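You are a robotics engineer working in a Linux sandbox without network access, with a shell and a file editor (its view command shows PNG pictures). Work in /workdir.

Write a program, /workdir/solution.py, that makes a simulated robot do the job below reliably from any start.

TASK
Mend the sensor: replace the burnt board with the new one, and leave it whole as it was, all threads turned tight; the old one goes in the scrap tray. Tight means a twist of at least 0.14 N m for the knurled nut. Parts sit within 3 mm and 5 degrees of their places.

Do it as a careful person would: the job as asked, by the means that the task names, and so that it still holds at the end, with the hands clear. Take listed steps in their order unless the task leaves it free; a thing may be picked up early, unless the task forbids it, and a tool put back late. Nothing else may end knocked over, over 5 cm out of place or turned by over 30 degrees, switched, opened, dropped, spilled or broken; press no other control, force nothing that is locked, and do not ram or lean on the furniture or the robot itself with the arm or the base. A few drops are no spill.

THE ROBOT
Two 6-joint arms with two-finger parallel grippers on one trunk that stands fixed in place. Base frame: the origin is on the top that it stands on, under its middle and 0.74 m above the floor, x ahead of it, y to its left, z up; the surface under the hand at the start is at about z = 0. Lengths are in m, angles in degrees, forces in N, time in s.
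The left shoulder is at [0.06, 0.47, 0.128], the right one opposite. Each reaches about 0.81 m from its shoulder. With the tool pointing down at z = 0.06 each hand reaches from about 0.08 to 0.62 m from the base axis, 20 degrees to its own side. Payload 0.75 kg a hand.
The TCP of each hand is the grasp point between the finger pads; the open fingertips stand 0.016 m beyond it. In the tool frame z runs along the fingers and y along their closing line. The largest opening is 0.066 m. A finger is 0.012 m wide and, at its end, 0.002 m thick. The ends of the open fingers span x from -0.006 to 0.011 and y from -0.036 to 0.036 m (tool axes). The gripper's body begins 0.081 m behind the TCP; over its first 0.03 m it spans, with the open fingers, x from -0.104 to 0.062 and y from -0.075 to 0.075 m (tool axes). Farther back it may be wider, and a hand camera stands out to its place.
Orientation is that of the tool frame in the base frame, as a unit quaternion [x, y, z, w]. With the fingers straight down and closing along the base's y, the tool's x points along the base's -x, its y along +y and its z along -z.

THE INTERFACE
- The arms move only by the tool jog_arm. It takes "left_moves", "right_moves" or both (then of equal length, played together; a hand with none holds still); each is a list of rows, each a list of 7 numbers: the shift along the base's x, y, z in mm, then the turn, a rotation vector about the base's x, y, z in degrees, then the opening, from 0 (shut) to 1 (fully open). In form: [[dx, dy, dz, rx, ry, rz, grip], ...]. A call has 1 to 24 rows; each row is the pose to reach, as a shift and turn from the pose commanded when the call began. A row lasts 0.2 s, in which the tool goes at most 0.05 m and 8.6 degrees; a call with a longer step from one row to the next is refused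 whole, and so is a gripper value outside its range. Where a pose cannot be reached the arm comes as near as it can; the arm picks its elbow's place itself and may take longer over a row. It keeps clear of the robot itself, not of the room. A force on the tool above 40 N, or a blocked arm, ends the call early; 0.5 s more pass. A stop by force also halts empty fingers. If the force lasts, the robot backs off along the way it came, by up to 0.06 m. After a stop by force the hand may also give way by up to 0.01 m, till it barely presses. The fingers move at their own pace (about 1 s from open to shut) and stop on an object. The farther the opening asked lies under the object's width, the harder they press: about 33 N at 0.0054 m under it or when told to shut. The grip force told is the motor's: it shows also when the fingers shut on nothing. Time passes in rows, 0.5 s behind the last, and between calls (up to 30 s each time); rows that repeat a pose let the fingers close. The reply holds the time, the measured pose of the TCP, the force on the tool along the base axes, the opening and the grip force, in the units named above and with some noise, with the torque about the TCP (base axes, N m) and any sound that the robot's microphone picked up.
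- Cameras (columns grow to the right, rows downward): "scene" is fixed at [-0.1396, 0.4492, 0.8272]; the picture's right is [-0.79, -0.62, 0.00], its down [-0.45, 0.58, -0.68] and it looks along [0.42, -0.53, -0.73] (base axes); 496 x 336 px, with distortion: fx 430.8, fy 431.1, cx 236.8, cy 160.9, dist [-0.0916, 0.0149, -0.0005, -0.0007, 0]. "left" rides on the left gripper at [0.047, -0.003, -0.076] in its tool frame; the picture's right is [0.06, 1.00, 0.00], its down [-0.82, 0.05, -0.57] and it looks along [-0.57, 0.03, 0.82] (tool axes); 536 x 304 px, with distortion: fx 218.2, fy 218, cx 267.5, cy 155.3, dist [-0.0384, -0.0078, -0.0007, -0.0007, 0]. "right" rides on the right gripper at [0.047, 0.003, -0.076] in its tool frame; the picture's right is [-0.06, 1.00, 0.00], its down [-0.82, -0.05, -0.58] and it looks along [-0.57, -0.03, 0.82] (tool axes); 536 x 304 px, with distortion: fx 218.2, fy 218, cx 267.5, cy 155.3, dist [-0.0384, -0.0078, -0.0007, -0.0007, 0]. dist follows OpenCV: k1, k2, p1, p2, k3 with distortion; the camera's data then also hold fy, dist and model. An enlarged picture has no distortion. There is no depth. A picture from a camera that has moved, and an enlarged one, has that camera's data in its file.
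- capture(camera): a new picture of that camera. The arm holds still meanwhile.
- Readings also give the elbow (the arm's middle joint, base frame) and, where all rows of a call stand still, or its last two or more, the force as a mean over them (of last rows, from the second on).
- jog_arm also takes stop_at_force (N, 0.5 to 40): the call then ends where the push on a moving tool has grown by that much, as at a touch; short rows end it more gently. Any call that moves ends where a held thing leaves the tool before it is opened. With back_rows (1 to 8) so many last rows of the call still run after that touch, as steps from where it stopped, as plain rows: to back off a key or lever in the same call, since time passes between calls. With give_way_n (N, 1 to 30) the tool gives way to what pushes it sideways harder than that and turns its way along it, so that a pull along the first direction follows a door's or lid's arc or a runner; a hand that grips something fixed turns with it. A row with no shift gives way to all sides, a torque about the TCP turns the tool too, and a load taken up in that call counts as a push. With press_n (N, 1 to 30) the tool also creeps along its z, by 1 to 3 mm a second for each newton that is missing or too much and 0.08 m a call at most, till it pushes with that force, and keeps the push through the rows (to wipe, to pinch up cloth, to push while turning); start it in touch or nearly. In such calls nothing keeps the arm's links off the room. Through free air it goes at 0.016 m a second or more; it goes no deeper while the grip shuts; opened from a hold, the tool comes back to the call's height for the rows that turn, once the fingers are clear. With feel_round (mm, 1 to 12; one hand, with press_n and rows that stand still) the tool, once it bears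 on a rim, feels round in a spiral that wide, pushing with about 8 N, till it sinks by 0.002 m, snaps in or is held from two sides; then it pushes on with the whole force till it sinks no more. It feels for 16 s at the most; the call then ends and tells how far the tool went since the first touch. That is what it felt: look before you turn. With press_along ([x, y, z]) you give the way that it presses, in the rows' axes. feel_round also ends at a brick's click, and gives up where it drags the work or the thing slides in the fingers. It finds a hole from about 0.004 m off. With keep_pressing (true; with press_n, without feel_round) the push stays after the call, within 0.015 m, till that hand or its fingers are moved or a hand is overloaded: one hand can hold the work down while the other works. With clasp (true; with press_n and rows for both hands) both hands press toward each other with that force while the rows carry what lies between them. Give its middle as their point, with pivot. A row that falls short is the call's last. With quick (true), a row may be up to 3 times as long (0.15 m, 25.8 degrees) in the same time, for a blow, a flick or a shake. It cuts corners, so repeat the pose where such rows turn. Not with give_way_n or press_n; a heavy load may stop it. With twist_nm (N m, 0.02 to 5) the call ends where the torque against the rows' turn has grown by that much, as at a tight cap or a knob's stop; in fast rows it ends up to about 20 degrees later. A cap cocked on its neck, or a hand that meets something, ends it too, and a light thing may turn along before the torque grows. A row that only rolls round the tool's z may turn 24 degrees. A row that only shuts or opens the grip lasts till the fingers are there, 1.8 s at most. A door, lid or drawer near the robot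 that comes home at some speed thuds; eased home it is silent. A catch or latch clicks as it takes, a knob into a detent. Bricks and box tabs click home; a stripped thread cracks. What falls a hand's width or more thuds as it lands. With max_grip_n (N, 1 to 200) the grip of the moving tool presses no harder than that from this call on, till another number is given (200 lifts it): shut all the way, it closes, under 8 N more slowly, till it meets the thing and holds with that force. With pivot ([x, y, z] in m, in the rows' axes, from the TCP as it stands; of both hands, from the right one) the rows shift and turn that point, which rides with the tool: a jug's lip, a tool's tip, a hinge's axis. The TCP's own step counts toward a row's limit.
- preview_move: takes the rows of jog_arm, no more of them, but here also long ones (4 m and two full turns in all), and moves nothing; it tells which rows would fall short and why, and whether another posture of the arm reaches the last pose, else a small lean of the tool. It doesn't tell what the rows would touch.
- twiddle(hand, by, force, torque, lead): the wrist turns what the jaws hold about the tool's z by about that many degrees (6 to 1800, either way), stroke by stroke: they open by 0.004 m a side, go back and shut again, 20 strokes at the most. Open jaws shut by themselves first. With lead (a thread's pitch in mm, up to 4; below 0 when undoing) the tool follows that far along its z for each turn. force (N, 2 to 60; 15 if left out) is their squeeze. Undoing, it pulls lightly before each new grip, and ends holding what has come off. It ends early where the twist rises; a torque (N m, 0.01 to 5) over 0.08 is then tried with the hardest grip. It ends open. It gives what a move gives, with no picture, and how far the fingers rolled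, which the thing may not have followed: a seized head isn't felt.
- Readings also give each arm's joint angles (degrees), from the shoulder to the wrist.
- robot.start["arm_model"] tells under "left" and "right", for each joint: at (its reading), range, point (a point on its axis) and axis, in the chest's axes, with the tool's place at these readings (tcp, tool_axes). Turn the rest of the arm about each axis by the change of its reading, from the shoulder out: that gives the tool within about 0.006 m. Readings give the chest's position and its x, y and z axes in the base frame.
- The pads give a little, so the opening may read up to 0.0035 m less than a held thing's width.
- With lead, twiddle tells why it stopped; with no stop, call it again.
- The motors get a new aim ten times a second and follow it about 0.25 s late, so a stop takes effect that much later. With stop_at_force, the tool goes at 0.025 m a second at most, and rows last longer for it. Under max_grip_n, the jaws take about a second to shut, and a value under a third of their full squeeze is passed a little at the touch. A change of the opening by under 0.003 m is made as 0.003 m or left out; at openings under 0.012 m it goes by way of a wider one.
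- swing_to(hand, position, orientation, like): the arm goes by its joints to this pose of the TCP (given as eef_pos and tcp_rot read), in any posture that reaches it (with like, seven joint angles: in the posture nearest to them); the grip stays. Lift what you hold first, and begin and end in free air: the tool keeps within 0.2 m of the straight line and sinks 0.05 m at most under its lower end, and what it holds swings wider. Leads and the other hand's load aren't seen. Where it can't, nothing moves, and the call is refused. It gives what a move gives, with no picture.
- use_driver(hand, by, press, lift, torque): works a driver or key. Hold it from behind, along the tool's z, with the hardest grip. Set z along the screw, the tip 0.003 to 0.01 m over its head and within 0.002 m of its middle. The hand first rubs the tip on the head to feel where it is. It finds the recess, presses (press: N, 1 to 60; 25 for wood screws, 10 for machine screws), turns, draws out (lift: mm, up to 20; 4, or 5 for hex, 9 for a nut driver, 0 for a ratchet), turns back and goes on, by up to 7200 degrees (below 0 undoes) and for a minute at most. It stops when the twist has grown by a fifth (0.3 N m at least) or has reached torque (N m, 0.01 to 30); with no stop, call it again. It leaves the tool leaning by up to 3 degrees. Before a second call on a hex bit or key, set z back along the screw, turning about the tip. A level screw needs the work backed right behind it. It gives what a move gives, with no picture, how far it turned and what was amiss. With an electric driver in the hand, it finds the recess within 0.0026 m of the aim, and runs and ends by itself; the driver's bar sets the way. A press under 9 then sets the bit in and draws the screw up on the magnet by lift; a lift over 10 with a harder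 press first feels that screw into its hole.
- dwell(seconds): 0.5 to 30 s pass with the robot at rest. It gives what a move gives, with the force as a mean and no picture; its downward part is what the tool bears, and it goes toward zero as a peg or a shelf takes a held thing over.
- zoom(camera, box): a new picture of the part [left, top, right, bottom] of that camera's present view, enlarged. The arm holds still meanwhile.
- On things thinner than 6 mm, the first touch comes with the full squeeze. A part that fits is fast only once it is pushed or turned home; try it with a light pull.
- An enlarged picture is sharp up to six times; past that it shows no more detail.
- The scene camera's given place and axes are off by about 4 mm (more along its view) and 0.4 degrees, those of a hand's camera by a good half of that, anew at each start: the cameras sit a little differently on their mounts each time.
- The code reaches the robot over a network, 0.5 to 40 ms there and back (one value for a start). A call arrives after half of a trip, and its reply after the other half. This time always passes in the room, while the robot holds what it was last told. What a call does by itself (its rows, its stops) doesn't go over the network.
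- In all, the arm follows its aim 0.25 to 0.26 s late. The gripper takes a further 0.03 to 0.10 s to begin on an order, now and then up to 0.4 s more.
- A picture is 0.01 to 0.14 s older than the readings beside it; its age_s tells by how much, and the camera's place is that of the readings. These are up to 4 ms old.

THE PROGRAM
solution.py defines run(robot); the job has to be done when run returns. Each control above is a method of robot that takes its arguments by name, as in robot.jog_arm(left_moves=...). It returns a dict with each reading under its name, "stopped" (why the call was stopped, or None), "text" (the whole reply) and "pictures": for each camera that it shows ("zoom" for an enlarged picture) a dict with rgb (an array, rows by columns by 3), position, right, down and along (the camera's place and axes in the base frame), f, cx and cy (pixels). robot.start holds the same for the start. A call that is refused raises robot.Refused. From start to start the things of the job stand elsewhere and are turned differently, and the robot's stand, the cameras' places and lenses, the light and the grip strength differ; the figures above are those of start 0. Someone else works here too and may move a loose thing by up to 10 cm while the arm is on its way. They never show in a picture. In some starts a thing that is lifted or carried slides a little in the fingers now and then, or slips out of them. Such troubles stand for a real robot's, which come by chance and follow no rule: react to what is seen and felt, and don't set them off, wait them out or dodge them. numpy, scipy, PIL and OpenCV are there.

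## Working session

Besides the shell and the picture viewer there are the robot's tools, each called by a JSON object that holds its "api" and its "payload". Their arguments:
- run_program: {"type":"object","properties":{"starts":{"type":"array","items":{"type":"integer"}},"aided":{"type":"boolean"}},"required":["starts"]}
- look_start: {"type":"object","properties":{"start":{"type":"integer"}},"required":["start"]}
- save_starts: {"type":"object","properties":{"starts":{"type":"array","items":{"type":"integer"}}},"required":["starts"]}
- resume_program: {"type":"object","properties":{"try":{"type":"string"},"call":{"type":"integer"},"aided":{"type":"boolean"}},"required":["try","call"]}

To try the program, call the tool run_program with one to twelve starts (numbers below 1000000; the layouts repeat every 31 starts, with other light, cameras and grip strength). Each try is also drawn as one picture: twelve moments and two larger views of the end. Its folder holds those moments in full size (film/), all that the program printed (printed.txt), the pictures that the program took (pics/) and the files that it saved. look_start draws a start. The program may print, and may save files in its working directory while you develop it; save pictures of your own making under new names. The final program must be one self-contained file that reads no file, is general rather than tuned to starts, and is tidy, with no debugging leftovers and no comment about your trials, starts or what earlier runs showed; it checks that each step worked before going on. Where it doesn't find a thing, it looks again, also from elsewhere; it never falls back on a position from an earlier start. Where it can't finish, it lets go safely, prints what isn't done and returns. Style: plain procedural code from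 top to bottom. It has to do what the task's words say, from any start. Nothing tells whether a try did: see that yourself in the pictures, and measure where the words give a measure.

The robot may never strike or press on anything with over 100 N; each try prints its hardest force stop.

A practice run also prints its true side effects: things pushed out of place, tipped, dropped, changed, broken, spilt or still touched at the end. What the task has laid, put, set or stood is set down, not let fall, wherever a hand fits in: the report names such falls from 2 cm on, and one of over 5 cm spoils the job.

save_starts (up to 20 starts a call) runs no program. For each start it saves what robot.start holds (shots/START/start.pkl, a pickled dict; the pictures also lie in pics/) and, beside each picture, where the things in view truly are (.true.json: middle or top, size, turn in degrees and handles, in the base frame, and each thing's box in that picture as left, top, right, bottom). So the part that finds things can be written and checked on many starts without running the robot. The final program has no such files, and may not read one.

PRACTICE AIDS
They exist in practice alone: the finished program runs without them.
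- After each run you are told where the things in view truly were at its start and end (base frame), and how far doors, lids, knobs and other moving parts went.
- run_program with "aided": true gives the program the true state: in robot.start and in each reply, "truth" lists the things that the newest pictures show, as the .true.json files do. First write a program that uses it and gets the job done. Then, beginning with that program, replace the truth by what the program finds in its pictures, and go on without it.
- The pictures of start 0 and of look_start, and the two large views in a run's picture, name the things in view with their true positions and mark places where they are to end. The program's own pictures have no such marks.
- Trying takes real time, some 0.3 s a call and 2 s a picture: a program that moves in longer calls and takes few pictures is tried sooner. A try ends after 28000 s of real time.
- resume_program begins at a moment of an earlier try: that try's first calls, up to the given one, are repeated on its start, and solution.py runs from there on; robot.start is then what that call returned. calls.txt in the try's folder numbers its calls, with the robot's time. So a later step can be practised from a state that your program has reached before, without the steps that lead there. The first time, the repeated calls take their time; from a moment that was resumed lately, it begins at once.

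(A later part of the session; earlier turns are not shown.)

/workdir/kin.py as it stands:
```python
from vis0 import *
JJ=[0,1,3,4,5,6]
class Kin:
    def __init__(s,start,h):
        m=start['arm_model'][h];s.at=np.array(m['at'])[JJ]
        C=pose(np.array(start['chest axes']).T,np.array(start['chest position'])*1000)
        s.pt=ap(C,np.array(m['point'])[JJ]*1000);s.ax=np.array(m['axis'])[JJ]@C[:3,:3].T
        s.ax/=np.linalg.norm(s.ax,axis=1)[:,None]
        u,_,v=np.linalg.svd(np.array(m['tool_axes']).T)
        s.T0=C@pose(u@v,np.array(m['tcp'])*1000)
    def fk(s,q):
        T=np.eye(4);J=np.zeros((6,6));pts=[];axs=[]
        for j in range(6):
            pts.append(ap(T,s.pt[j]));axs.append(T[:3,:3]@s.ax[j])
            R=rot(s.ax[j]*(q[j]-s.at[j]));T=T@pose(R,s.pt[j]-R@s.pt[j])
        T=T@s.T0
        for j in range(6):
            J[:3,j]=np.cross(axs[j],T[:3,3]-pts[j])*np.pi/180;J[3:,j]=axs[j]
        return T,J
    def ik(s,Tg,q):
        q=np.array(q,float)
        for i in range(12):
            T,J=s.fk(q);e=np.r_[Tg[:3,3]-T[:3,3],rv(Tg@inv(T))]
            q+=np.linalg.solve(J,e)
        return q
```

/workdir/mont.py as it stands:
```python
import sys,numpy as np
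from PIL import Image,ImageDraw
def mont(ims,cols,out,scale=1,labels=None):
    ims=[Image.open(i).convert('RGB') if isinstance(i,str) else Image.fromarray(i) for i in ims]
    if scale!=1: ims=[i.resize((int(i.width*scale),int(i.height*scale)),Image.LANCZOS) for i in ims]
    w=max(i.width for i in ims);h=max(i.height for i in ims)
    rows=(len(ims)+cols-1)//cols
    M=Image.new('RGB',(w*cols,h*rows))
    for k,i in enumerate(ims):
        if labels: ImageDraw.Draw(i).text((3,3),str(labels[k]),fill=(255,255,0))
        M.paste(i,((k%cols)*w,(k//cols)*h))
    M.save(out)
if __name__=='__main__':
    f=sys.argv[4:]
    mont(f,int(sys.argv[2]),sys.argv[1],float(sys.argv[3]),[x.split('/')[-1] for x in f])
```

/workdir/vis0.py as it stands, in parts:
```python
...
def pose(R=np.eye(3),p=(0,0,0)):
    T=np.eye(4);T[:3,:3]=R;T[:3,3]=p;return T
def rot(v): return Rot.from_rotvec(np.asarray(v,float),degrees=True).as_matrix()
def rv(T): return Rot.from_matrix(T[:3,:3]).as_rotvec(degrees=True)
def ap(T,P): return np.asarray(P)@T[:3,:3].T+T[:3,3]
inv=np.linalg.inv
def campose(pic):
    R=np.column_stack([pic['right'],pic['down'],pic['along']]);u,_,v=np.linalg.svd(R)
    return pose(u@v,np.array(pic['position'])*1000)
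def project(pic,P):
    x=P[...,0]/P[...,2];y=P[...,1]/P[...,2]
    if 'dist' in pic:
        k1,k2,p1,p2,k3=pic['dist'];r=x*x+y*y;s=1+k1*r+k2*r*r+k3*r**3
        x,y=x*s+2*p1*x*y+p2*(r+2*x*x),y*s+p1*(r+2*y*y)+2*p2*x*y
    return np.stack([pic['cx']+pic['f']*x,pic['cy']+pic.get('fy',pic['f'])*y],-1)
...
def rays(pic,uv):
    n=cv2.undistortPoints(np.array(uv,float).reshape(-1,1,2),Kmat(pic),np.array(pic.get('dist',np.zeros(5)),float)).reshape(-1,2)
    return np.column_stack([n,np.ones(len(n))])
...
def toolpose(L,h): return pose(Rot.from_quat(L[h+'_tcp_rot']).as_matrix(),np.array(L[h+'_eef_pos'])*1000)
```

{"api": "run_program", "payload": {"starts": [3,5,10], "aided": true}}

```text
start 3: the program ran to its end; ended at 140 s after 144 calls; force stops 0; side effects: none; picture: runs/008_start3/film.png
truly, at the start (base frame, m): sensor base middle [0.222, 0.017, 0.041], turned -112.0 degrees; board middle [0.328, 0.316, 0.008], turned -89.0 degrees; lamp frame middle [0.222, 0.017, 0.036], turned -112.0 degrees; acrylic window middle [0.222, 0.017, 0.047], turned -112.0 degrees; gel carrier middle [0.222, 0.017, 0.06], turned -112.0 degrees; sensor bezel middle [0.222, 0.017, 0.063], turned -112.0 degrees; knurled nut middle [0.236, 0.053, 0.073], turned -112.0 degrees; knurled nut middle [0.208, -0.018, 0.073], turned -112.0 degrees; burnt board middle [0.222, 0.017, 0.028], turned -112.0 degrees; scrap top [0.319, -0.239, 0.004], turned -67.0 degrees; scrap tray middle [0.319, -0.239, 0.013], turned -67.0 degrees; touch sensor leaflet middle [0.531, 0.128, 0.133], turned -83.0 degrees
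truly, at the end (base frame, m): sensor base middle [0.222, 0.017, 0.041], turned -112.0 degrees; board middle [0.328, 0.316, 0.008], turned -89.0 degrees; lamp frame middle [0.222, 0.017, 0.036], turned -112.0 degrees; acrylic window middle [0.222, 0.017, 0.047], turned -112.0 degrees; gel carrier middle [0.222, 0.017, 0.06], turned -112.0 degrees; sensor bezel middle [0.222, 0.017, 0.063], turned -112.0 degrees; knurled nut middle [0.236, 0.053, 0.073], turned -112.0 degrees; knurled nut middle [0.208, -0.018, 0.073], turned -112.0 degrees; burnt board middle [0.222, 0.017, 0.028], turned -112.0 degrees; scrap top [0.319, -0.239, 0.004], turned -67.0 degrees; scrap tray middle [0.319, -0.239, 0.013], turned -67.0 degrees; touch sensor leaflet middle [0.531, 0.128, 0.133], turned -83.0 degrees; backdrop cloth middle [0.324, 0.508, 0.02], its own corners [[0.223, 0.583, 0.005], [0.269, 0.487, 0.001], [0.374, 0.417, 0.001], [0.364, 0.628, 0.001]], 28% lying open
time_s: 68.8
left_eef_pos: [0.2234, 0.1011, 0.1336]
left_tcp_rot: [0.714, 0.699, -0.013, -0.025]
left_wrist_force: [1.5, -4.2, 2.9]
left_torque: [0.12, 0.14, 0.01]
left_grip_width: 0.066
left_gripper_force: 0.2
left_joint angles: [65.0, 12.1, 0.0, 92.6, 2.4, 77.6, -26.8]
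left_elbow: [0.1111, 0.36, 0.409]
right_eef_pos: [0.3245, -0.1399, 0.2311]
right_tcp_rot: [-0.001, 1.0, -0.006, -0.005]
right_wrist_force: [0.1, 0.4, -0.1]
right_torque: [-0.02, 0.02, 0.01]
right_grip_width: 0.066
right_gripper_force: 0.0
right_joint angles: [51.3, 13.3, 0.0, 72.0, 0.1, 95.6, 51.1]
right_elbow: [0.1401, -0.3709, 0.4059]
left joints allow a turn about the tool's z of: [140.0, -200.0]
chest position: [-0.0, 0.0001, 0.1279]
chest axes: [[1.0, 0.0, 0.0], [0.0, 1.0, 0.0], [0.0, 0.0, 1.0]]
time_s: 138.4
left_eef_pos: [0.2243, 0.202, 0.1921]
left_tcp_rot: [0.713, 0.701, -0.013, -0.026]
left_wrist_force: [1.0, -0.7, -0.4]
left_torque: [-0.02, -0.02, 0.01]
left_grip_width: 0.066
left_gripper_force: 0.1
left_joint angles: [57.2, -6.3, 0.0, 104.2, 2.0, 84.8, -34.1]
left_elbow: [0.074, 0.4481, 0.433]
right_eef_pos: [0.2182, -0.1516, 0.1368]
right_tcp_rot: [-0.656, 0.754, 0.027, -0.012]
right_wrist_force: [-4.3, -5.6, -2.5]
right_torque: [0.12, -0.12, 0.0]
right_grip_width: 0.066
right_gripper_force: 0.0
right_joint angles: [61.7, 1.9, 0.0, 105.5, 3.6, 72.8, -21.5]
right_elbow: [0.0928, -0.409, 0.426]
right joints allow a turn about the tool's z of: [190.0, -150.0]
chest position: [-0.0, 0.0001, 0.1279]
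chest axes: [[1.0, 0.0, 0.0], [0.0, 1.0, 0.0], [0.0, 0.0, 1.0]]

start 5: the program ran to its end; ended at 138 s after 144 calls; force stops 0; side effects: none; picture: runs/008_start5/film.png
truly, at the start (base frame, m): sensor base middle [0.143, -0.044, 0.041], turned -115.0 degrees; board middle [0.302, 0.282, 0.008], turned -96.0 degrees; lamp frame middle [0.143, -0.044, 0.036], turned -115.0 degrees; acrylic window middle [0.143, -0.044, 0.047], turned -115.0 degrees; gel carrier middle [0.143, -0.044, 0.06], turned -115.0 degrees; sensor bezel middle [0.143, -0.044, 0.063], turned -115.0 degrees; knurled nut middle [0.159, -0.009, 0.073], turned -115.0 degrees; knurled nut middle [0.126, -0.078, 0.073], turned -115.0 degrees; burnt board middle [0.143, -0.044, 0.028], turned -115.0 degrees; scrap top [0.304, -0.238, 0.004], turned -106.0 degrees; scrap tray middle [0.304, -0.238, 0.013], turned -106.0 degrees; touch sensor leaflet middle [0.548, 0.041, 0.133], turned -77.0 degrees
truly, at the end (base frame, m): sensor base middle [0.143, -0.044, 0.041], turned -115.0 degrees; board middle [0.302, 0.282, 0.008], turned -96.0 degrees; lamp frame middle [0.143, -0.044, 0.036], turned -115.0 degrees; acrylic window middle [0.143, -0.044, 0.047], turned -115.0 degrees; gel carrier middle [0.143, -0.044, 0.06], turned -115.0 degrees; sensor bezel middle [0.143, -0.044, 0.063], turned -115.0 degrees; knurled nut middle [0.159, -0.009, 0.073], turned -115.0 degrees; knurled nut middle [0.126, -0.078, 0.073], turned -115.0 degrees; burnt board middle [0.143, -0.044, 0.028], turned -115.0 degrees; scrap top [0.304, -0.238, 0.004], turned -106.0 degrees; scrap tray middle [0.304, -0.238, 0.013], turned -106.0 degrees; backdrop cloth middle [0.324, 0.508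, 0.02], its own corners [[0.223, 0.583, 0.005], [0.269, 0.487, 0.001], [0.374, 0.417, 0.001], [0.364, 0.628, 0.001]], 28% lying open; touch sensor leaflet middle [0.548, 0.041, 0.133], turned -77.0 degrees
time_s: 67.6
left_eef_pos: [0.2233, 0.1009, 0.1372]
left_tcp_rot: [0.715, 0.699, -0.014, -0.025]
left_wrist_force: [0.7, -1.8, 3.5]
left_torque: [0.15, 0.04, 0.0]
left_grip_width: 0.066
left_gripper_force: 0.1
left_joint angles: [64.9, 11.9, 0.0, 92.1, 2.5, 78.3, -27.0]
left_elbow: [0.1111, 0.361, 0.409]
right_eef_pos: [0.4054, -0.3407, 0.2325]
right_tcp_rot: [-0.001, 1.0, -0.003, -0.005]
right_wrist_force: [-0.3, -0.1, 0.1]
right_torque: [0.02, -0.01, 0.01]
right_grip_width: 0.066
right_gripper_force: 0.1
right_joint angles: [20.6, 2.3, 0.0, 86.4, -0.1, 92.1, 20.4]
right_elbow: [0.1269, -0.4453, 0.4251]
left joints allow a turn about the tool's z of: [140.0, -200.0]
chest position: [0.0001, 0.0, 0.1281]
chest axes: [[1.0, 0.0, 0.0], [0.0, 1.0, 0.0], [0.0, 0.0, 1.0]]
time_s: 136.3
left_eef_pos: [0.2245, 0.2019, 0.194]
left_tcp_rot: [0.714, 0.699, -0.013, -0.03]
left_wrist_force: [0.2, -0.7, -0.2]
left_torque: [-0.02, 0.0, 0.02]
left_grip_width: 0.066
left_gripper_force: 0.0
left_joint angles: [57.1, -6.1, 0.0, 103.6, 2.2, 85.5, -34.3]
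left_elbow: [0.0749, 0.447, 0.4329]
right_eef_pos: [0.2183, -0.1519, 0.1353]
right_tcp_rot: [-0.658, 0.753, 0.024, -0.005]
right_wrist_force: [-2.5, -6.5, -2.2]
right_torque: [0.18, -0.15, 0.01]
right_grip_width: 0.066
right_gripper_force: 0.1
right_joint angles: [62.0, 1.6, 0.0, 106.1, 3.0, 71.8, -21.3]
right_elbow: [0.092, -0.41, 0.4261]
right joints allow a turn about the tool's z of: [190.0, -150.0]
chest position: [0.0001, 0.0, 0.1281]
chest axes: [[1.0, 0.0, 0.0], [0.0, 1.0, 0.0], [0.0, 0.0, 1.0]]

start 10: the program ran to its end; ended at 137 s after 144 calls; force stops 0; side effects: none; picture: runs/008_start10/film.png
truly, at the start (base frame, m): sensor base middle [0.149, -0.041, 0.041], turned -134.0 degrees; board middle [0.291, 0.3, 0.008], turned -92.0 degrees; lamp frame middle [0.149, -0.041, 0.036], turned -134.0 degrees; acrylic window middle [0.149, -0.041, 0.047], turned -134.0 degrees; gel carrier middle [0.149, -0.041, 0.06], turned -134.0 degrees; sensor bezel middle [0.149, -0.041, 0.063], turned -134.0 degrees; knurled nut middle [0.176, -0.014, 0.073], turned -134.0 degrees; knurled nut middle [0.123, -0.069, 0.073], turned -134.0 degrees; burnt board middle [0.149, -0.041, 0.028], turned -134.0 degrees; scrap top [0.282, -0.213, 0.004], turned -100.0 degrees; touch sensor leaflet middle [0.529, 0.148, 0.133], turned -100.0 degrees; scrap tray middle [0.282, -0.213, 0.013], turned -100.0 degrees
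truly, at the end (base frame, m): sensor base middle [0.149, -0.041, 0.041], turned -134.0 degrees; board middle [0.291, 0.3, 0.008], turned -92.0 degrees; lamp frame middle [0.149, -0.041, 0.036], turned -134.0 degrees; acrylic window middle [0.149, -0.041, 0.047], turned -134.0 degrees; gel carrier middle [0.149, -0.041, 0.06], turned -134.0 degrees; sensor bezel middle [0.149, -0.041, 0.063], turned -134.0 degrees; knurled nut middle [0.176, -0.014, 0.073], turned -134.0 degrees; knurled nut middle [0.123, -0.069, 0.073], turned -134.0 degrees; burnt board middle [0.149, -0.041, 0.028], turned -134.0 degrees; scrap top [0.282, -0.213, 0.004], turned -100.0 degrees; scrap tray middle [0.282, -0.213, 0.013], turned -100.0 degrees; touch sensor leaflet middle [0.529, 0.148, 0.133], turned -100.0 degrees; backdrop cloth middle [0.324, 0.508, 0.02], its own corners [[0.223, 0.583, 0.005], [0.269, 0.487, 0.001], [0.374, 0.417, 0.001], [0.364, 0.628, 0.001]], 28% lying open
time_s: 67.3
left_eef_pos: [0.2241, 0.1016, 0.1357]
left_tcp_rot: [0.714, 0.7, -0.013, -0.026]
left_wrist_force: [1.1, -1.8, 3.0]
left_torque: [0.19, 0.09, -0.05]
left_grip_width: 0.066
left_gripper_force: 0.0
left_joint angles: [64.8, 12.0, 0.0, 92.3, 2.4, 78.1, -26.9]
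left_elbow: [0.111, 0.361, 0.4089]
right_eef_pos: [0.3763, -0.3112, 0.2327]
right_tcp_rot: [-0.002, 1.0, -0.004, -0.006]
right_wrist_force: [0.1, -0.5, 0.2]
right_torque: [0.0, 0.01, 0.0]
right_grip_width: 0.066
right_gripper_force: 0.1
right_joint angles: [26.7, -0.5, 0.0, 89.8, 0.0, 91.6, 26.5]
right_elbow: [0.111, -0.4441, 0.429]
left joints allow a turn about the tool's z of: [140.0, -200.0]
chest position: [0.0, -0.0001, 0.128]
chest axes: [[1.0, 0.0, 0.0], [0.0, 1.0, 0.0], [0.0, 0.0, 1.0]]
time_s: 135.5
left_eef_pos: [0.2228, 0.2034, 0.1924]
left_tcp_rot: [0.713, 0.701, -0.014, -0.029]
left_wrist_force: [0.5, -0.2, -0.2]
left_torque: [0.01, 0.02, 0.01]
left_grip_width: 0.066
left_gripper_force: 0.1
left_joint angles: [57.2, -6.5, 0.0, 104.3, 2.2, 85.1, -34.0]
left_elbow: [0.074, 0.4491, 0.4331]
right_eef_pos: [0.2182, -0.1514, 0.1351]
right_tcp_rot: [-0.656, 0.754, 0.026, -0.006]
right_wrist_force: [-2.9, -5.6, -2.1]
right_torque: [0.1, -0.14, 0.0]
right_grip_width: 0.066
right_gripper_force: 0.0
right_joint angles: [61.9, 1.7, 0.0, 106.0, 3.1, 71.9, -21.1]
right_elbow: [0.092, -0.409, 0.426]
right joints allow a turn about the tool's z of: [190.0, -150.0]
chest position: [0.0, -0.0001, 0.128]
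chest axes: [[1.0, 0.0, 0.0], [0.0, 1.0, 0.0], [0.0, 0.0, 1.0]]
```

```bash
cd /workdir; cat > a8.py <<'E'
from kin import *
import pickle,glob
for f in sorted(glob.glob('runs/0*/log.pkl'))[-3:]:
  st,log=pickle.load(open(f,'rb'))
  for h in ('left','right'):
    K=Kin(st,h);E=[];TA=[];Q=[];kk=[]
    for hh,k,cp,cR,rd in log:
        if hh!=h: continue
        q=K.ik(toolpose(rd,h),np.array(rd[h+'_joint angles'])[JJ]);qc=K.ik(pose(cR,cp*1000),q)
        J=K.fk(q)[1]
        tau=J[:3].T@np.array(rd[h+'_wrist_force'])/1000*180/np.pi+J[3:].T@np.array(rd[h+'_torque'])
        E.append(qc-q);TA.append(tau);Q.append(q);kk.append(k)
    E=np.array(E);TA=np.array(TA);Q=np.array(Q);kk=np.array(kk)
    print(f,h)
    P=np.array([np.polyfit(TA[:,j],E[:,j],1) for j in range(6)])
    print(' deg/Nm',P[:,0],'off',P[:,1],'res',np.array([np.std(E[:,j]-np.polyval(P[j],TA[:,j])) for j in range(6)]))
    dq=np.diff(Q,axis=0)
    up=np.array([[np.mean(E[1:,j][s*dq[:,j]>.3]),np.std(E[1:,j][s*dq[:,j]>.3]),np.mean(TA[1:,j][s*dq[:,j]>.3])] for s in(1,-1) for j in range(6)]).reshape(2,6,3)
    print(' band',(up[0,:,0]-up[1,:,0])/2,'sd',up[:,:,1].mean(0),'tau+',up[0,:,2],'tau-',up[1,:,2])
    print(' hold drift',np.std(dq[kk[1:]%3==2],axis=0))
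np.set_printoptions(precision=2)
for i in range(30,48): print(kk[i]%3,Q[i]-Q[30],E[i],TA[i])
E
python3 a8.py
```

```text
runs/008_start10/log.pkl left
 deg/Nm [-0.18  0.01 -0.21 -0.64  0.14  0.89] off [ 0.62 -0.07  0.42 -1.3  -1.5   0.83] res [0.16 0.59 0.22 0.23 0.24 0.2 ]
 band [0.07 0.75 0.49 0.26 0.29 0.16] sd [0.1  0.18 0.25 0.16 0.17 0.17] tau+ [-0.09  0.53 -2.22 -0.09  0.63 -0.  ] tau- [-0.01 -0.03  1.99  0.02 -0.91  0.  ]
 hold drift [0.03 0.04 0.06 0.05 0.06 0.05]
runs/008_start10/log.pkl right
 deg/Nm [-0.16 -0.02 -0.19 -0.55  0.12 -1.52] off [ 0.46 -0.01 -0.17 -0.77 -0.22  0.64] res [0.15 0.52 0.22 0.2  0.3  0.32]
 band [0.12 0.66 0.43 0.23 0.3  0.25] sd [0.13 0.11 0.21 0.16 0.25 0.22] tau+ [-0.05  0.34 -2.04 -0.05  0.64 -0.  ] tau- [ 0.02  0.09  1.92  0.05 -0.78  0.01]
 hold drift [0.02 0.05 0.15 0.05 0.18 0.05]
runs/008_start3/log.pkl left
 deg/Nm [-0.29  0.19 -0.18 -0.65  0.07 -0.14] off [ 0.57 -0.13  0.07 -1.17 -1.11  0.81] res [0.14 0.55 0.18 0.23 0.21 0.24]
 band [0.13 0.68 0.5  0.25 0.21 0.25] sd [0.07 0.11 0.18 0.16 0.21 0.12] tau+ [-0.09  0.72 -2.53 -0.02  0.84 -0.01] tau- [ 0.09 -0.05  2.43  0.05 -1.15 -0.  ]
 hold drift [0.06 0.05 0.07 0.07 0.08 0.1 ]
runs/008_start3/log.pkl right
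 deg/Nm [-0.05  0.13 -0.2  -0.73  0.17 -1.06] off [ 0.54 -0.21  0.23 -0.99 -0.9   0.76] res [0.12 0.5  0.2  0.21 0.25 0.22]
 band [0.09 0.62 0.49 0.21 0.32 0.17] sd [0.09 0.14 0.18 0.21 0.23 0.2 ] tau+ [ 0.01  0.41 -2.17 -0.01  0.72 -0.01] tau- [ 0.08  0.08  2.21  0.09 -0.84  0.01]
 hold drift [0.04 0.03 0.07 0.07 0.06 0.07]
runs/008_start5/log.pkl left
 deg/Nm [-0.24  0.1  -0.16 -1.12  0.04  0.65] off [ 0.63 -0.17  0.55 -1.38 -1.71  0.96] res [0.14 0.58 0.23 0.23 0.27 0.23]
 band [0.1  0.69 0.44 0.28 0.17 0.19] sd [0.09 0.15 0.19 0.15 0.23 0.17] tau+ [-0.11  0.62 -2.47 -0.07  0.88  0.  ] tau- [ 0.07  0.02  2.48  0.04 -1.12  0.01]
 hold drift [0.03 0.05 0.07 0.05 0.08 0.05]
runs/008_start5/log.pkl right
 deg/Nm [-0.25  0.15 -0.2  -1.12  0.12  0.06] off [ 0.37 -0.02 -0.28 -0.62 -0.12  0.48] res [0.19 0.53 0.19 0.21 0.27 0.24]
 band [0.16 0.65 0.57 0.24 0.33 0.22] sd [0.14 0.13 0.17 0.18 0.18 0.17] tau+ [-0.14  0.53 -2.45 -0.05  0.88  0.  ] tau- [ 0.03 -0.12  2.43  0.04 -0.87  0.  ]
 hold drift [0.04 0.06 0.11 0.07 0.11 0.05]
0 [0. 0. 0. 0. 0. 0.] [ 0.53  0.27 -0.06 -0.33 -0.35  0.37] [-0.19 -0.27  0.53 -0.19  0.69 -0.01]
1 [-0.03  0.05  0.56  0.16 -1.16 -0.21] [ 0.44  0.06  0.04 -0.72 -0.06  0.6 ] [ 0.04 -0.79 -1.67  0.06 -0.52 -0.02]
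2 [-0.03  0.03  0.65  0.17 -1.23 -0.21] [ 0.45  0.08 -0.05 -0.72  0.01  0.6 ] [-0.16 -0.68 -1.79 -0.01 -0.65  0.01]
0 [ 0.5   0.05 -1.41 -0.49  4.37  1.24] [ 0.88 -0.39 -0.8  -1.09  0.26  0.99] [ 0.08  1.63  1.61  0.1   0.03 -0.  ]
1 [ 0.74  0.08 -1.52 -0.8   4.59  1.64] [ 0.57 -0.49 -0.56 -0.62 -0.14  0.57] [-0.26  1.15  1.1  -0.12 -0.04 -0.01]
2 [ 0.78 -0.04 -1.46 -0.73  4.49  1.66] [ 0.53 -0.37 -0.62 -0.68 -0.04  0.55] [-0.08  1.62  1.69 -0.01  0.17  0.  ]
0 [-2.49 -0.86 -0.25  0.81  2.72 -0.99] [ 0.16 -0.77  0.38 -0.31 -0.52  0.11] [-0.21 -0.12 -2.83 -0.09 -1.68  0.01]
1 [-2.61 -0.9  -0.18  0.91  2.66 -1.31] [ 0.02 -0.37 -0.1  -0.37 -0.14  0.16] [-0.01  0.19 -1.79 -0.06 -1.18 -0.01]
2 [-2.62 -0.92 -0.16  0.91  2.65 -1.32] [ 0.03 -0.36 -0.12 -0.37 -0.13  0.16] [-0.09  0.4  -1.83 -0.06 -1.34 -0.01]
0 [-0.18 -1.3   1.18 -0.46  2.9  -1.78] [ 0.43 -0.55  0.22 -0.87 -0.16  0.26] [-0.47  0.35 -2.39 -0.09 -1.96  0.07]
1 [-0.19 -1.37  1.29 -0.49  2.88 -2.75] [ 0.22 -0.25 -0.08 -0.64 -0.05  0.32] [-0.14 -0.07 -1.86  0.06 -1.19  0.06]
2 [-0.16 -1.46  1.38 -0.48  2.88 -2.72] [ 0.19 -0.16 -0.17 -0.64 -0.05  0.28] [ 0.09  0.2  -1.56  0.11 -1.12  0.01]
0 [ 0.23 -1.46  0.84 -3.58  2.17  2.19] [ 0.37 -0.05 -0.61 -0.95 -0.59  0.71] [0.08 0.83 1.68 0.16 0.87 0.02]
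1 [ 0.2  -1.42  0.64 -3.5   1.92  2.21] [ 0.15  0.13 -0.71 -0.35 -0.41  0.22] [-0.08  1.11  1.88 -0.17  0.76 -0.05]
2 [ 0.25 -1.37  0.5  -3.5   2.02  2.25] [ 0.1   0.08 -0.57 -0.35 -0.5   0.17] [ 0.04  1.05  1.82 -0.02  0.69 -0.01]
0 [-0.68 -1.28  0.49 -2.12  0.99  0.94] [-0.03  0.83 -1.07 -0.22 -0.28  0.12] [ 0.31  0.88  2.93  0.03  1.7  -0.03]
1 [-0.77 -1.06  0.17 -1.79  0.96  0.92] [ 0.16  0.74 -1.01 -0.68  0.11  0.74] [ 0.15  0.52  2.48 -0.03  1.28 -0.06]
2 [-0.81 -0.96  0.01 -1.79  1.02  0.88] [ 0.2   0.64 -0.85 -0.68  0.04  0.78] [ 0.26  0.66  2.55  0.03  1.22 -0.02]
```

```bash
cd /workdir; cat > a9.py <<'E'
from kin import *
import pickle
from mont import mont
for h in ('left','right'):
    Xs=[];X2=[]
    for s in range(40):
        st=pickle.load(open(f'shots/{s}/start.pkl','rb'));K=Kin(st,h);pic=st['pictures'][h]
        X=inv(K.T0)@campose(pic);Xs.append(np.r_[X[:3,3],rv(X),pic['f'],pic['cx'],pic['cy'],pic['dist'][0]*100,pic['rgb'].shape[:2]])
    print(h,np.mean(Xs,0),'\n   ',np.std(Xs,0))
L=pickle.load(open('runs/007_start0/log.pkl','rb'))
ims=[]
for i in (0,1,2,3):
    tag,rd,pic=L[i];X=inv(toolpose(rd,'left'))@campose(pic);w=rd['left_grip_width']*500
    im=np.clip(255*(pic['rgb']/255.)**.55,0,255).astype(np.uint8);im=cv2.resize(im,None,fx=1.7,fy=1.7,interpolation=cv2.INTER_CUBIC)
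    for sg in(1,-1):
        for p in([6,0,16],[-6,0,16],[6,2,16],[6,0,0],[-6,0,0],[6,0,-16],[-6,0,-16]):
            u=(project(pic,ap(inv(X),np.array([p[0],sg*(w+p[1]),p[2]])))+.5)*1.7-.5
            cv2.circle(im,tuple(int(round(a)) for a in u),2,(255,0,0),-1)
    ims.append(im);print(w,pic['f'],pic['cx'],pic['cy'])
mont(ims,2,'tmp/m.png')
E
python3 a9.py
```

```text
left [ 47.    -2.8  -75.67 -28.09 -26.45  83.63 218.2  267.5  155.3   -3.84 304.   536.  ] 
    [0.41 0.4  0.14 0.06 0.05 0.05 0.   0.   0.   0.   0.   0.  ]
right [ 47.04   2.86 -76.07 -26.88 -28.53  90.21 218.2  267.5  155.3   -3.84 304.   536.  ] 
    [0.41 0.32 0.19 0.06 0.05 0.05 0.   0.   0.   0.   0.   0.  ]
33.050000000000004 375.9 266.4 207.6
25.1 375.9 266.4 207.6
16.549999999999997 375.9 266.4 207.6
10.05 375.9 266.4 207.6
```

View /workdir/tmp/m.png

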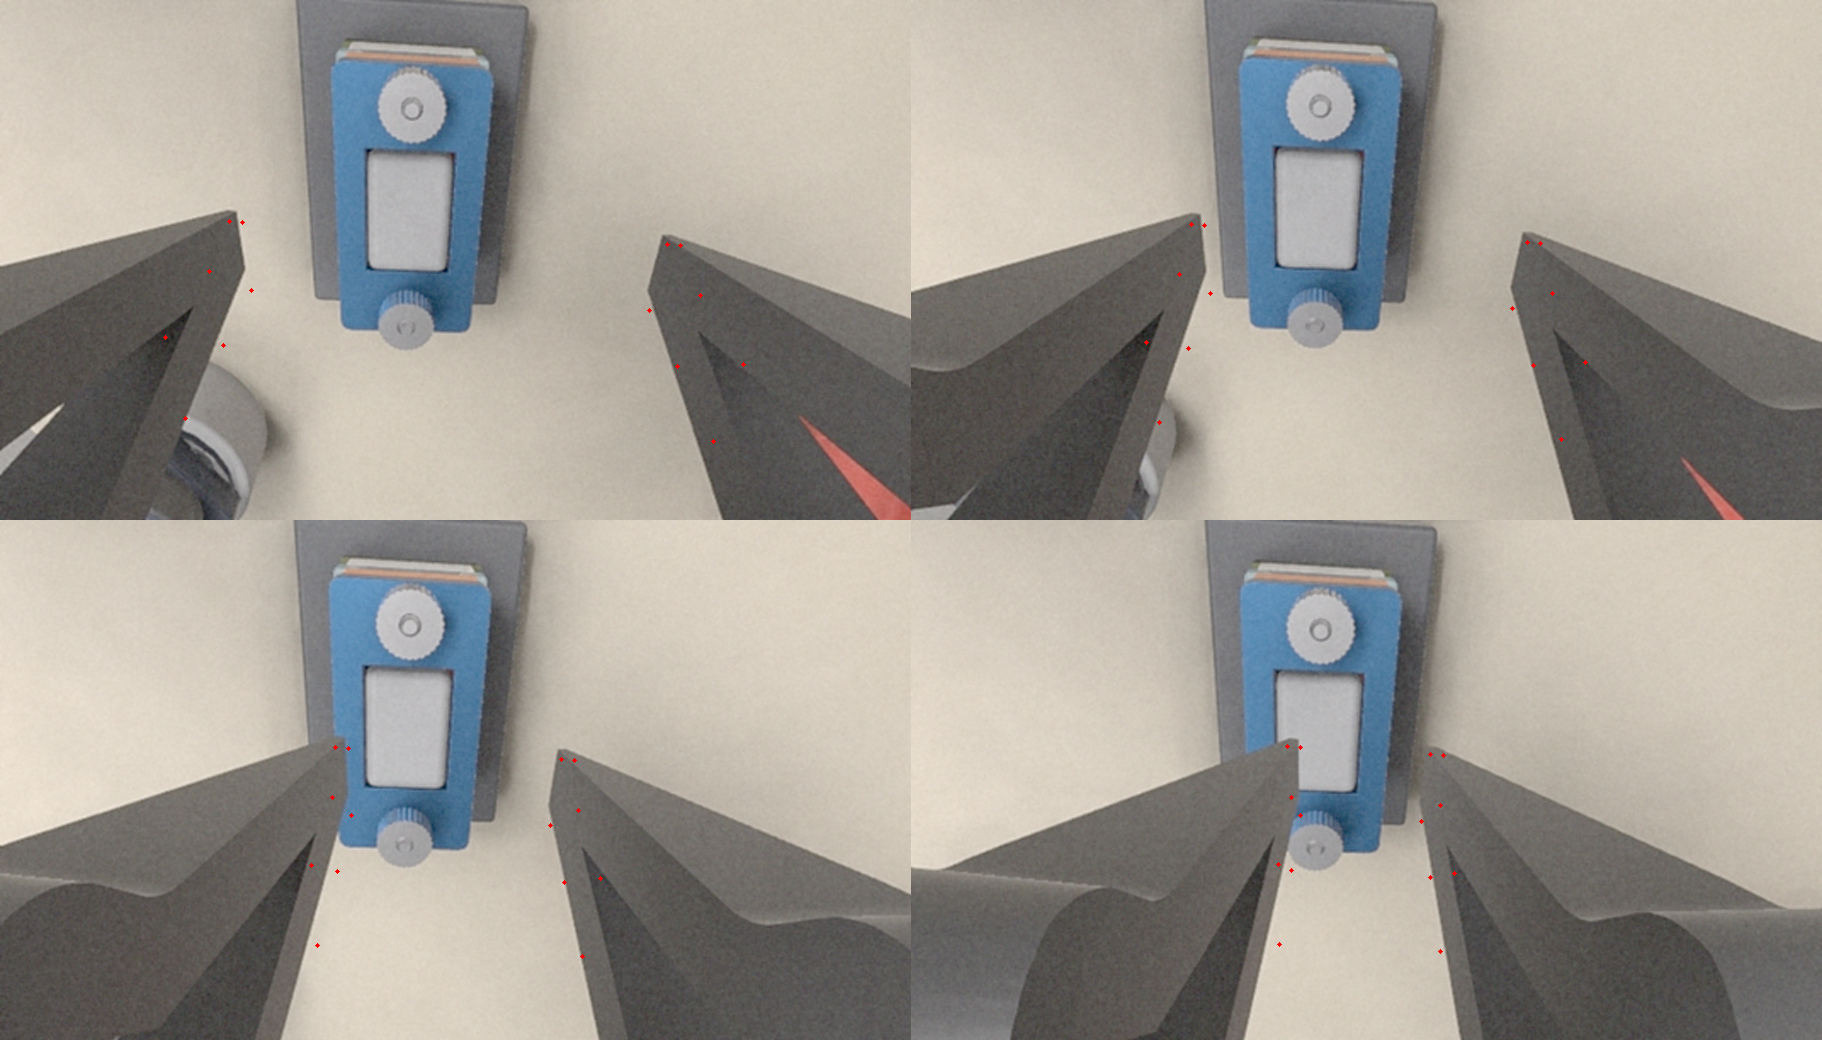

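```bash
cd /workdir; cat > a10.py <<'E'
from kin import *
import pickle
from scipy.optimize import least_squares
L=pickle.load(open('runs/007_start0/log.pkl','rb'))
tag,rd,pic=L[0];X=pose(rot([-28.09,-26.45,83.63]),[47,-2.8,-75.67])
def ray(u): return X[:3,:3]@rays(pic,[(np.array(u)+.5)/1.7-.5])[0]
def hit(u,t,sg,y=33.05):
    o=X[:3,3]+t;d=ray(u);return o+d*(sg*y-o[1])/d[1]
def res(t):
    A1,B1,A2,B2=hit((236,211),t,-1),hit((245,268),t,-1),hit((663,236),t,1),hit((648,291),t,1)
    return np.r_[(A1-A2)[[0,2]],(B1-B2)[[0,2]],A1[0]+B1[0]+A2[0]+B2[0],A1[2]+B1[2]+A2[2]+B2[2]-64]
t=least_squares(res,np.zeros(3)).x;print(t,res(t))
for u,sg in(((236,211),-1),((245,268),-1),((663,236),1),((648,291),1),((128,519),-1),((722,519),1),((0,372),-1),((911,402),1)): print(u,hit(u,t,sg))
a=hit((236,211),t,-1);b=hit((0,372),t,-1);n=np.cross(b-a,[0,1,0])
for u in((229,211),(0,268),(671,236),(911,316)):
    o=X[:3,3]+t;d=ray(u);print(u,o+d*((a-o)@n)/(d@n))
E
python3 a10.py
```

```text
[-1.69  0.54 -0.75] [ 0.21 -0.07  0.17  0.25  0.    0.  ]
(236, 211) [  5.07 -33.05  15.85]
(245, 268) [ -4.88 -33.05  16.25]
(663, 236) [ 4.86 33.05 15.91]
(648, 291) [-5.05 33.05 15.99]
(128, 519) [ -9.23 -33.05 -31.73]
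(722, 519) [-12.21  33.05 -25.85]
(0, 372) [ 15.97 -33.05 -39.71]
(911, 402) [ 17.49  33.05 -40.14]
(229, 211) [  5.12 -34.02  15.58]
(0, 268) [ 11.46 -47.61 -16.74]
(671, 236) [ 5.16 34.09 15.39]
(911, 316) [ 11.49  49.95 -16.88]
```

```bash
cd /workdir; cat > a11.py <<'E'
from kin import *
import pickle
st=pickle.load(open('shots/0/start.pkl','rb'));K=Kin(st,'left')
O=pickle.load(open('tmp/a5.pkl','rb'));L=pickle.load(open('runs/007_start0/log.pkl','rb'))
X0=pose(rot([-28.09,-26.45,83.63]),[47,-2.8,-75.67])
rows={k:[] for k in('pic','pose','joint','fused')};dq=[]
for (tag,f,rd,Tt,true,T,X,i) in O:
    qj=np.array(rd['left_joint angles'])[JJ];qp=K.ik(Tt,qj);qc=K.ik(campose(L[i][2])@inv(X0),qj)
    T1,J=K.fk(qj);e=np.r_[Tt[:3,3]-T1[:3,3],rv(Tt@inv(T1))];W=np.diag([100,100,100,100,100,100.])
    qf=qj+np.linalg.solve(J.T@W@J+np.eye(6)/.05**2,J.T@W@e)
    dq.append(np.r_[qc-qj,qp-qj])
    if tag!='rep':continue
    for k,q in(('pic',qc),('pose',qp),('joint',qj),('fused',qf)):
        Wd=K.fk(q+[1.76,.5,-.91,-3.64,-.53,2.09])[0]@X0@T@pose(p=[0,0,70])
        rows[k].append(np.r_[Wd[:3,3],rv(Wd),rd['left_wrist_force'],rd['left_torque']])
for k in rows: print(k,np.mean(rows[k],0)[:6],np.std(rows[k],0)[:6])
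print(np.mean(dq,0),np.std(dq,0))
print(np.corrcoef(np.array(rows['pic']).T)[:6,6:])
E
python3 a11.py
```

```text
pic [184.88  65.15  67.41   0.03   0.13  58.7 ] [0.22 0.16 0.3  0.07 0.09 0.05]
pose [184.66  64.63  67.44   0.07   0.22  58.73] [0.15 0.14 0.29 0.08 0.12 0.06]
joint [184.61  64.77  67.36   0.08   0.21  58.75] [0.31 0.25 0.38 0.08 0.08 0.05]
fused [184.68  64.62  67.45   0.05   0.21  58.75] [0.13 0.15 0.28 0.08 0.08 0.04]
[ 0.   -0.08  0.09 -0.08 -0.06 -0.03  0.    0.03 -0.05  0.01  0.01 -0.03] [0.04 0.04 0.04 0.03 0.04 0.03 0.05 0.04 0.05 0.07 0.06 0.07]
[[-0.06  0.13  0.01 -0.09  0.35  0.65]
 [ 0.16 -0.06  0.03 -0.05  0.13  0.05]
 [-0.78  0.82 -0.65 -0.61 -0.35 -0.06]
 [ 0.11 -0.18  0.26  0.19 -0.12 -0.15]
 [-0.6   0.6  -0.47 -0.42 -0.54 -0.39]
 [-0.37  0.4  -0.55 -0.37 -0.15 -0.11]]
```

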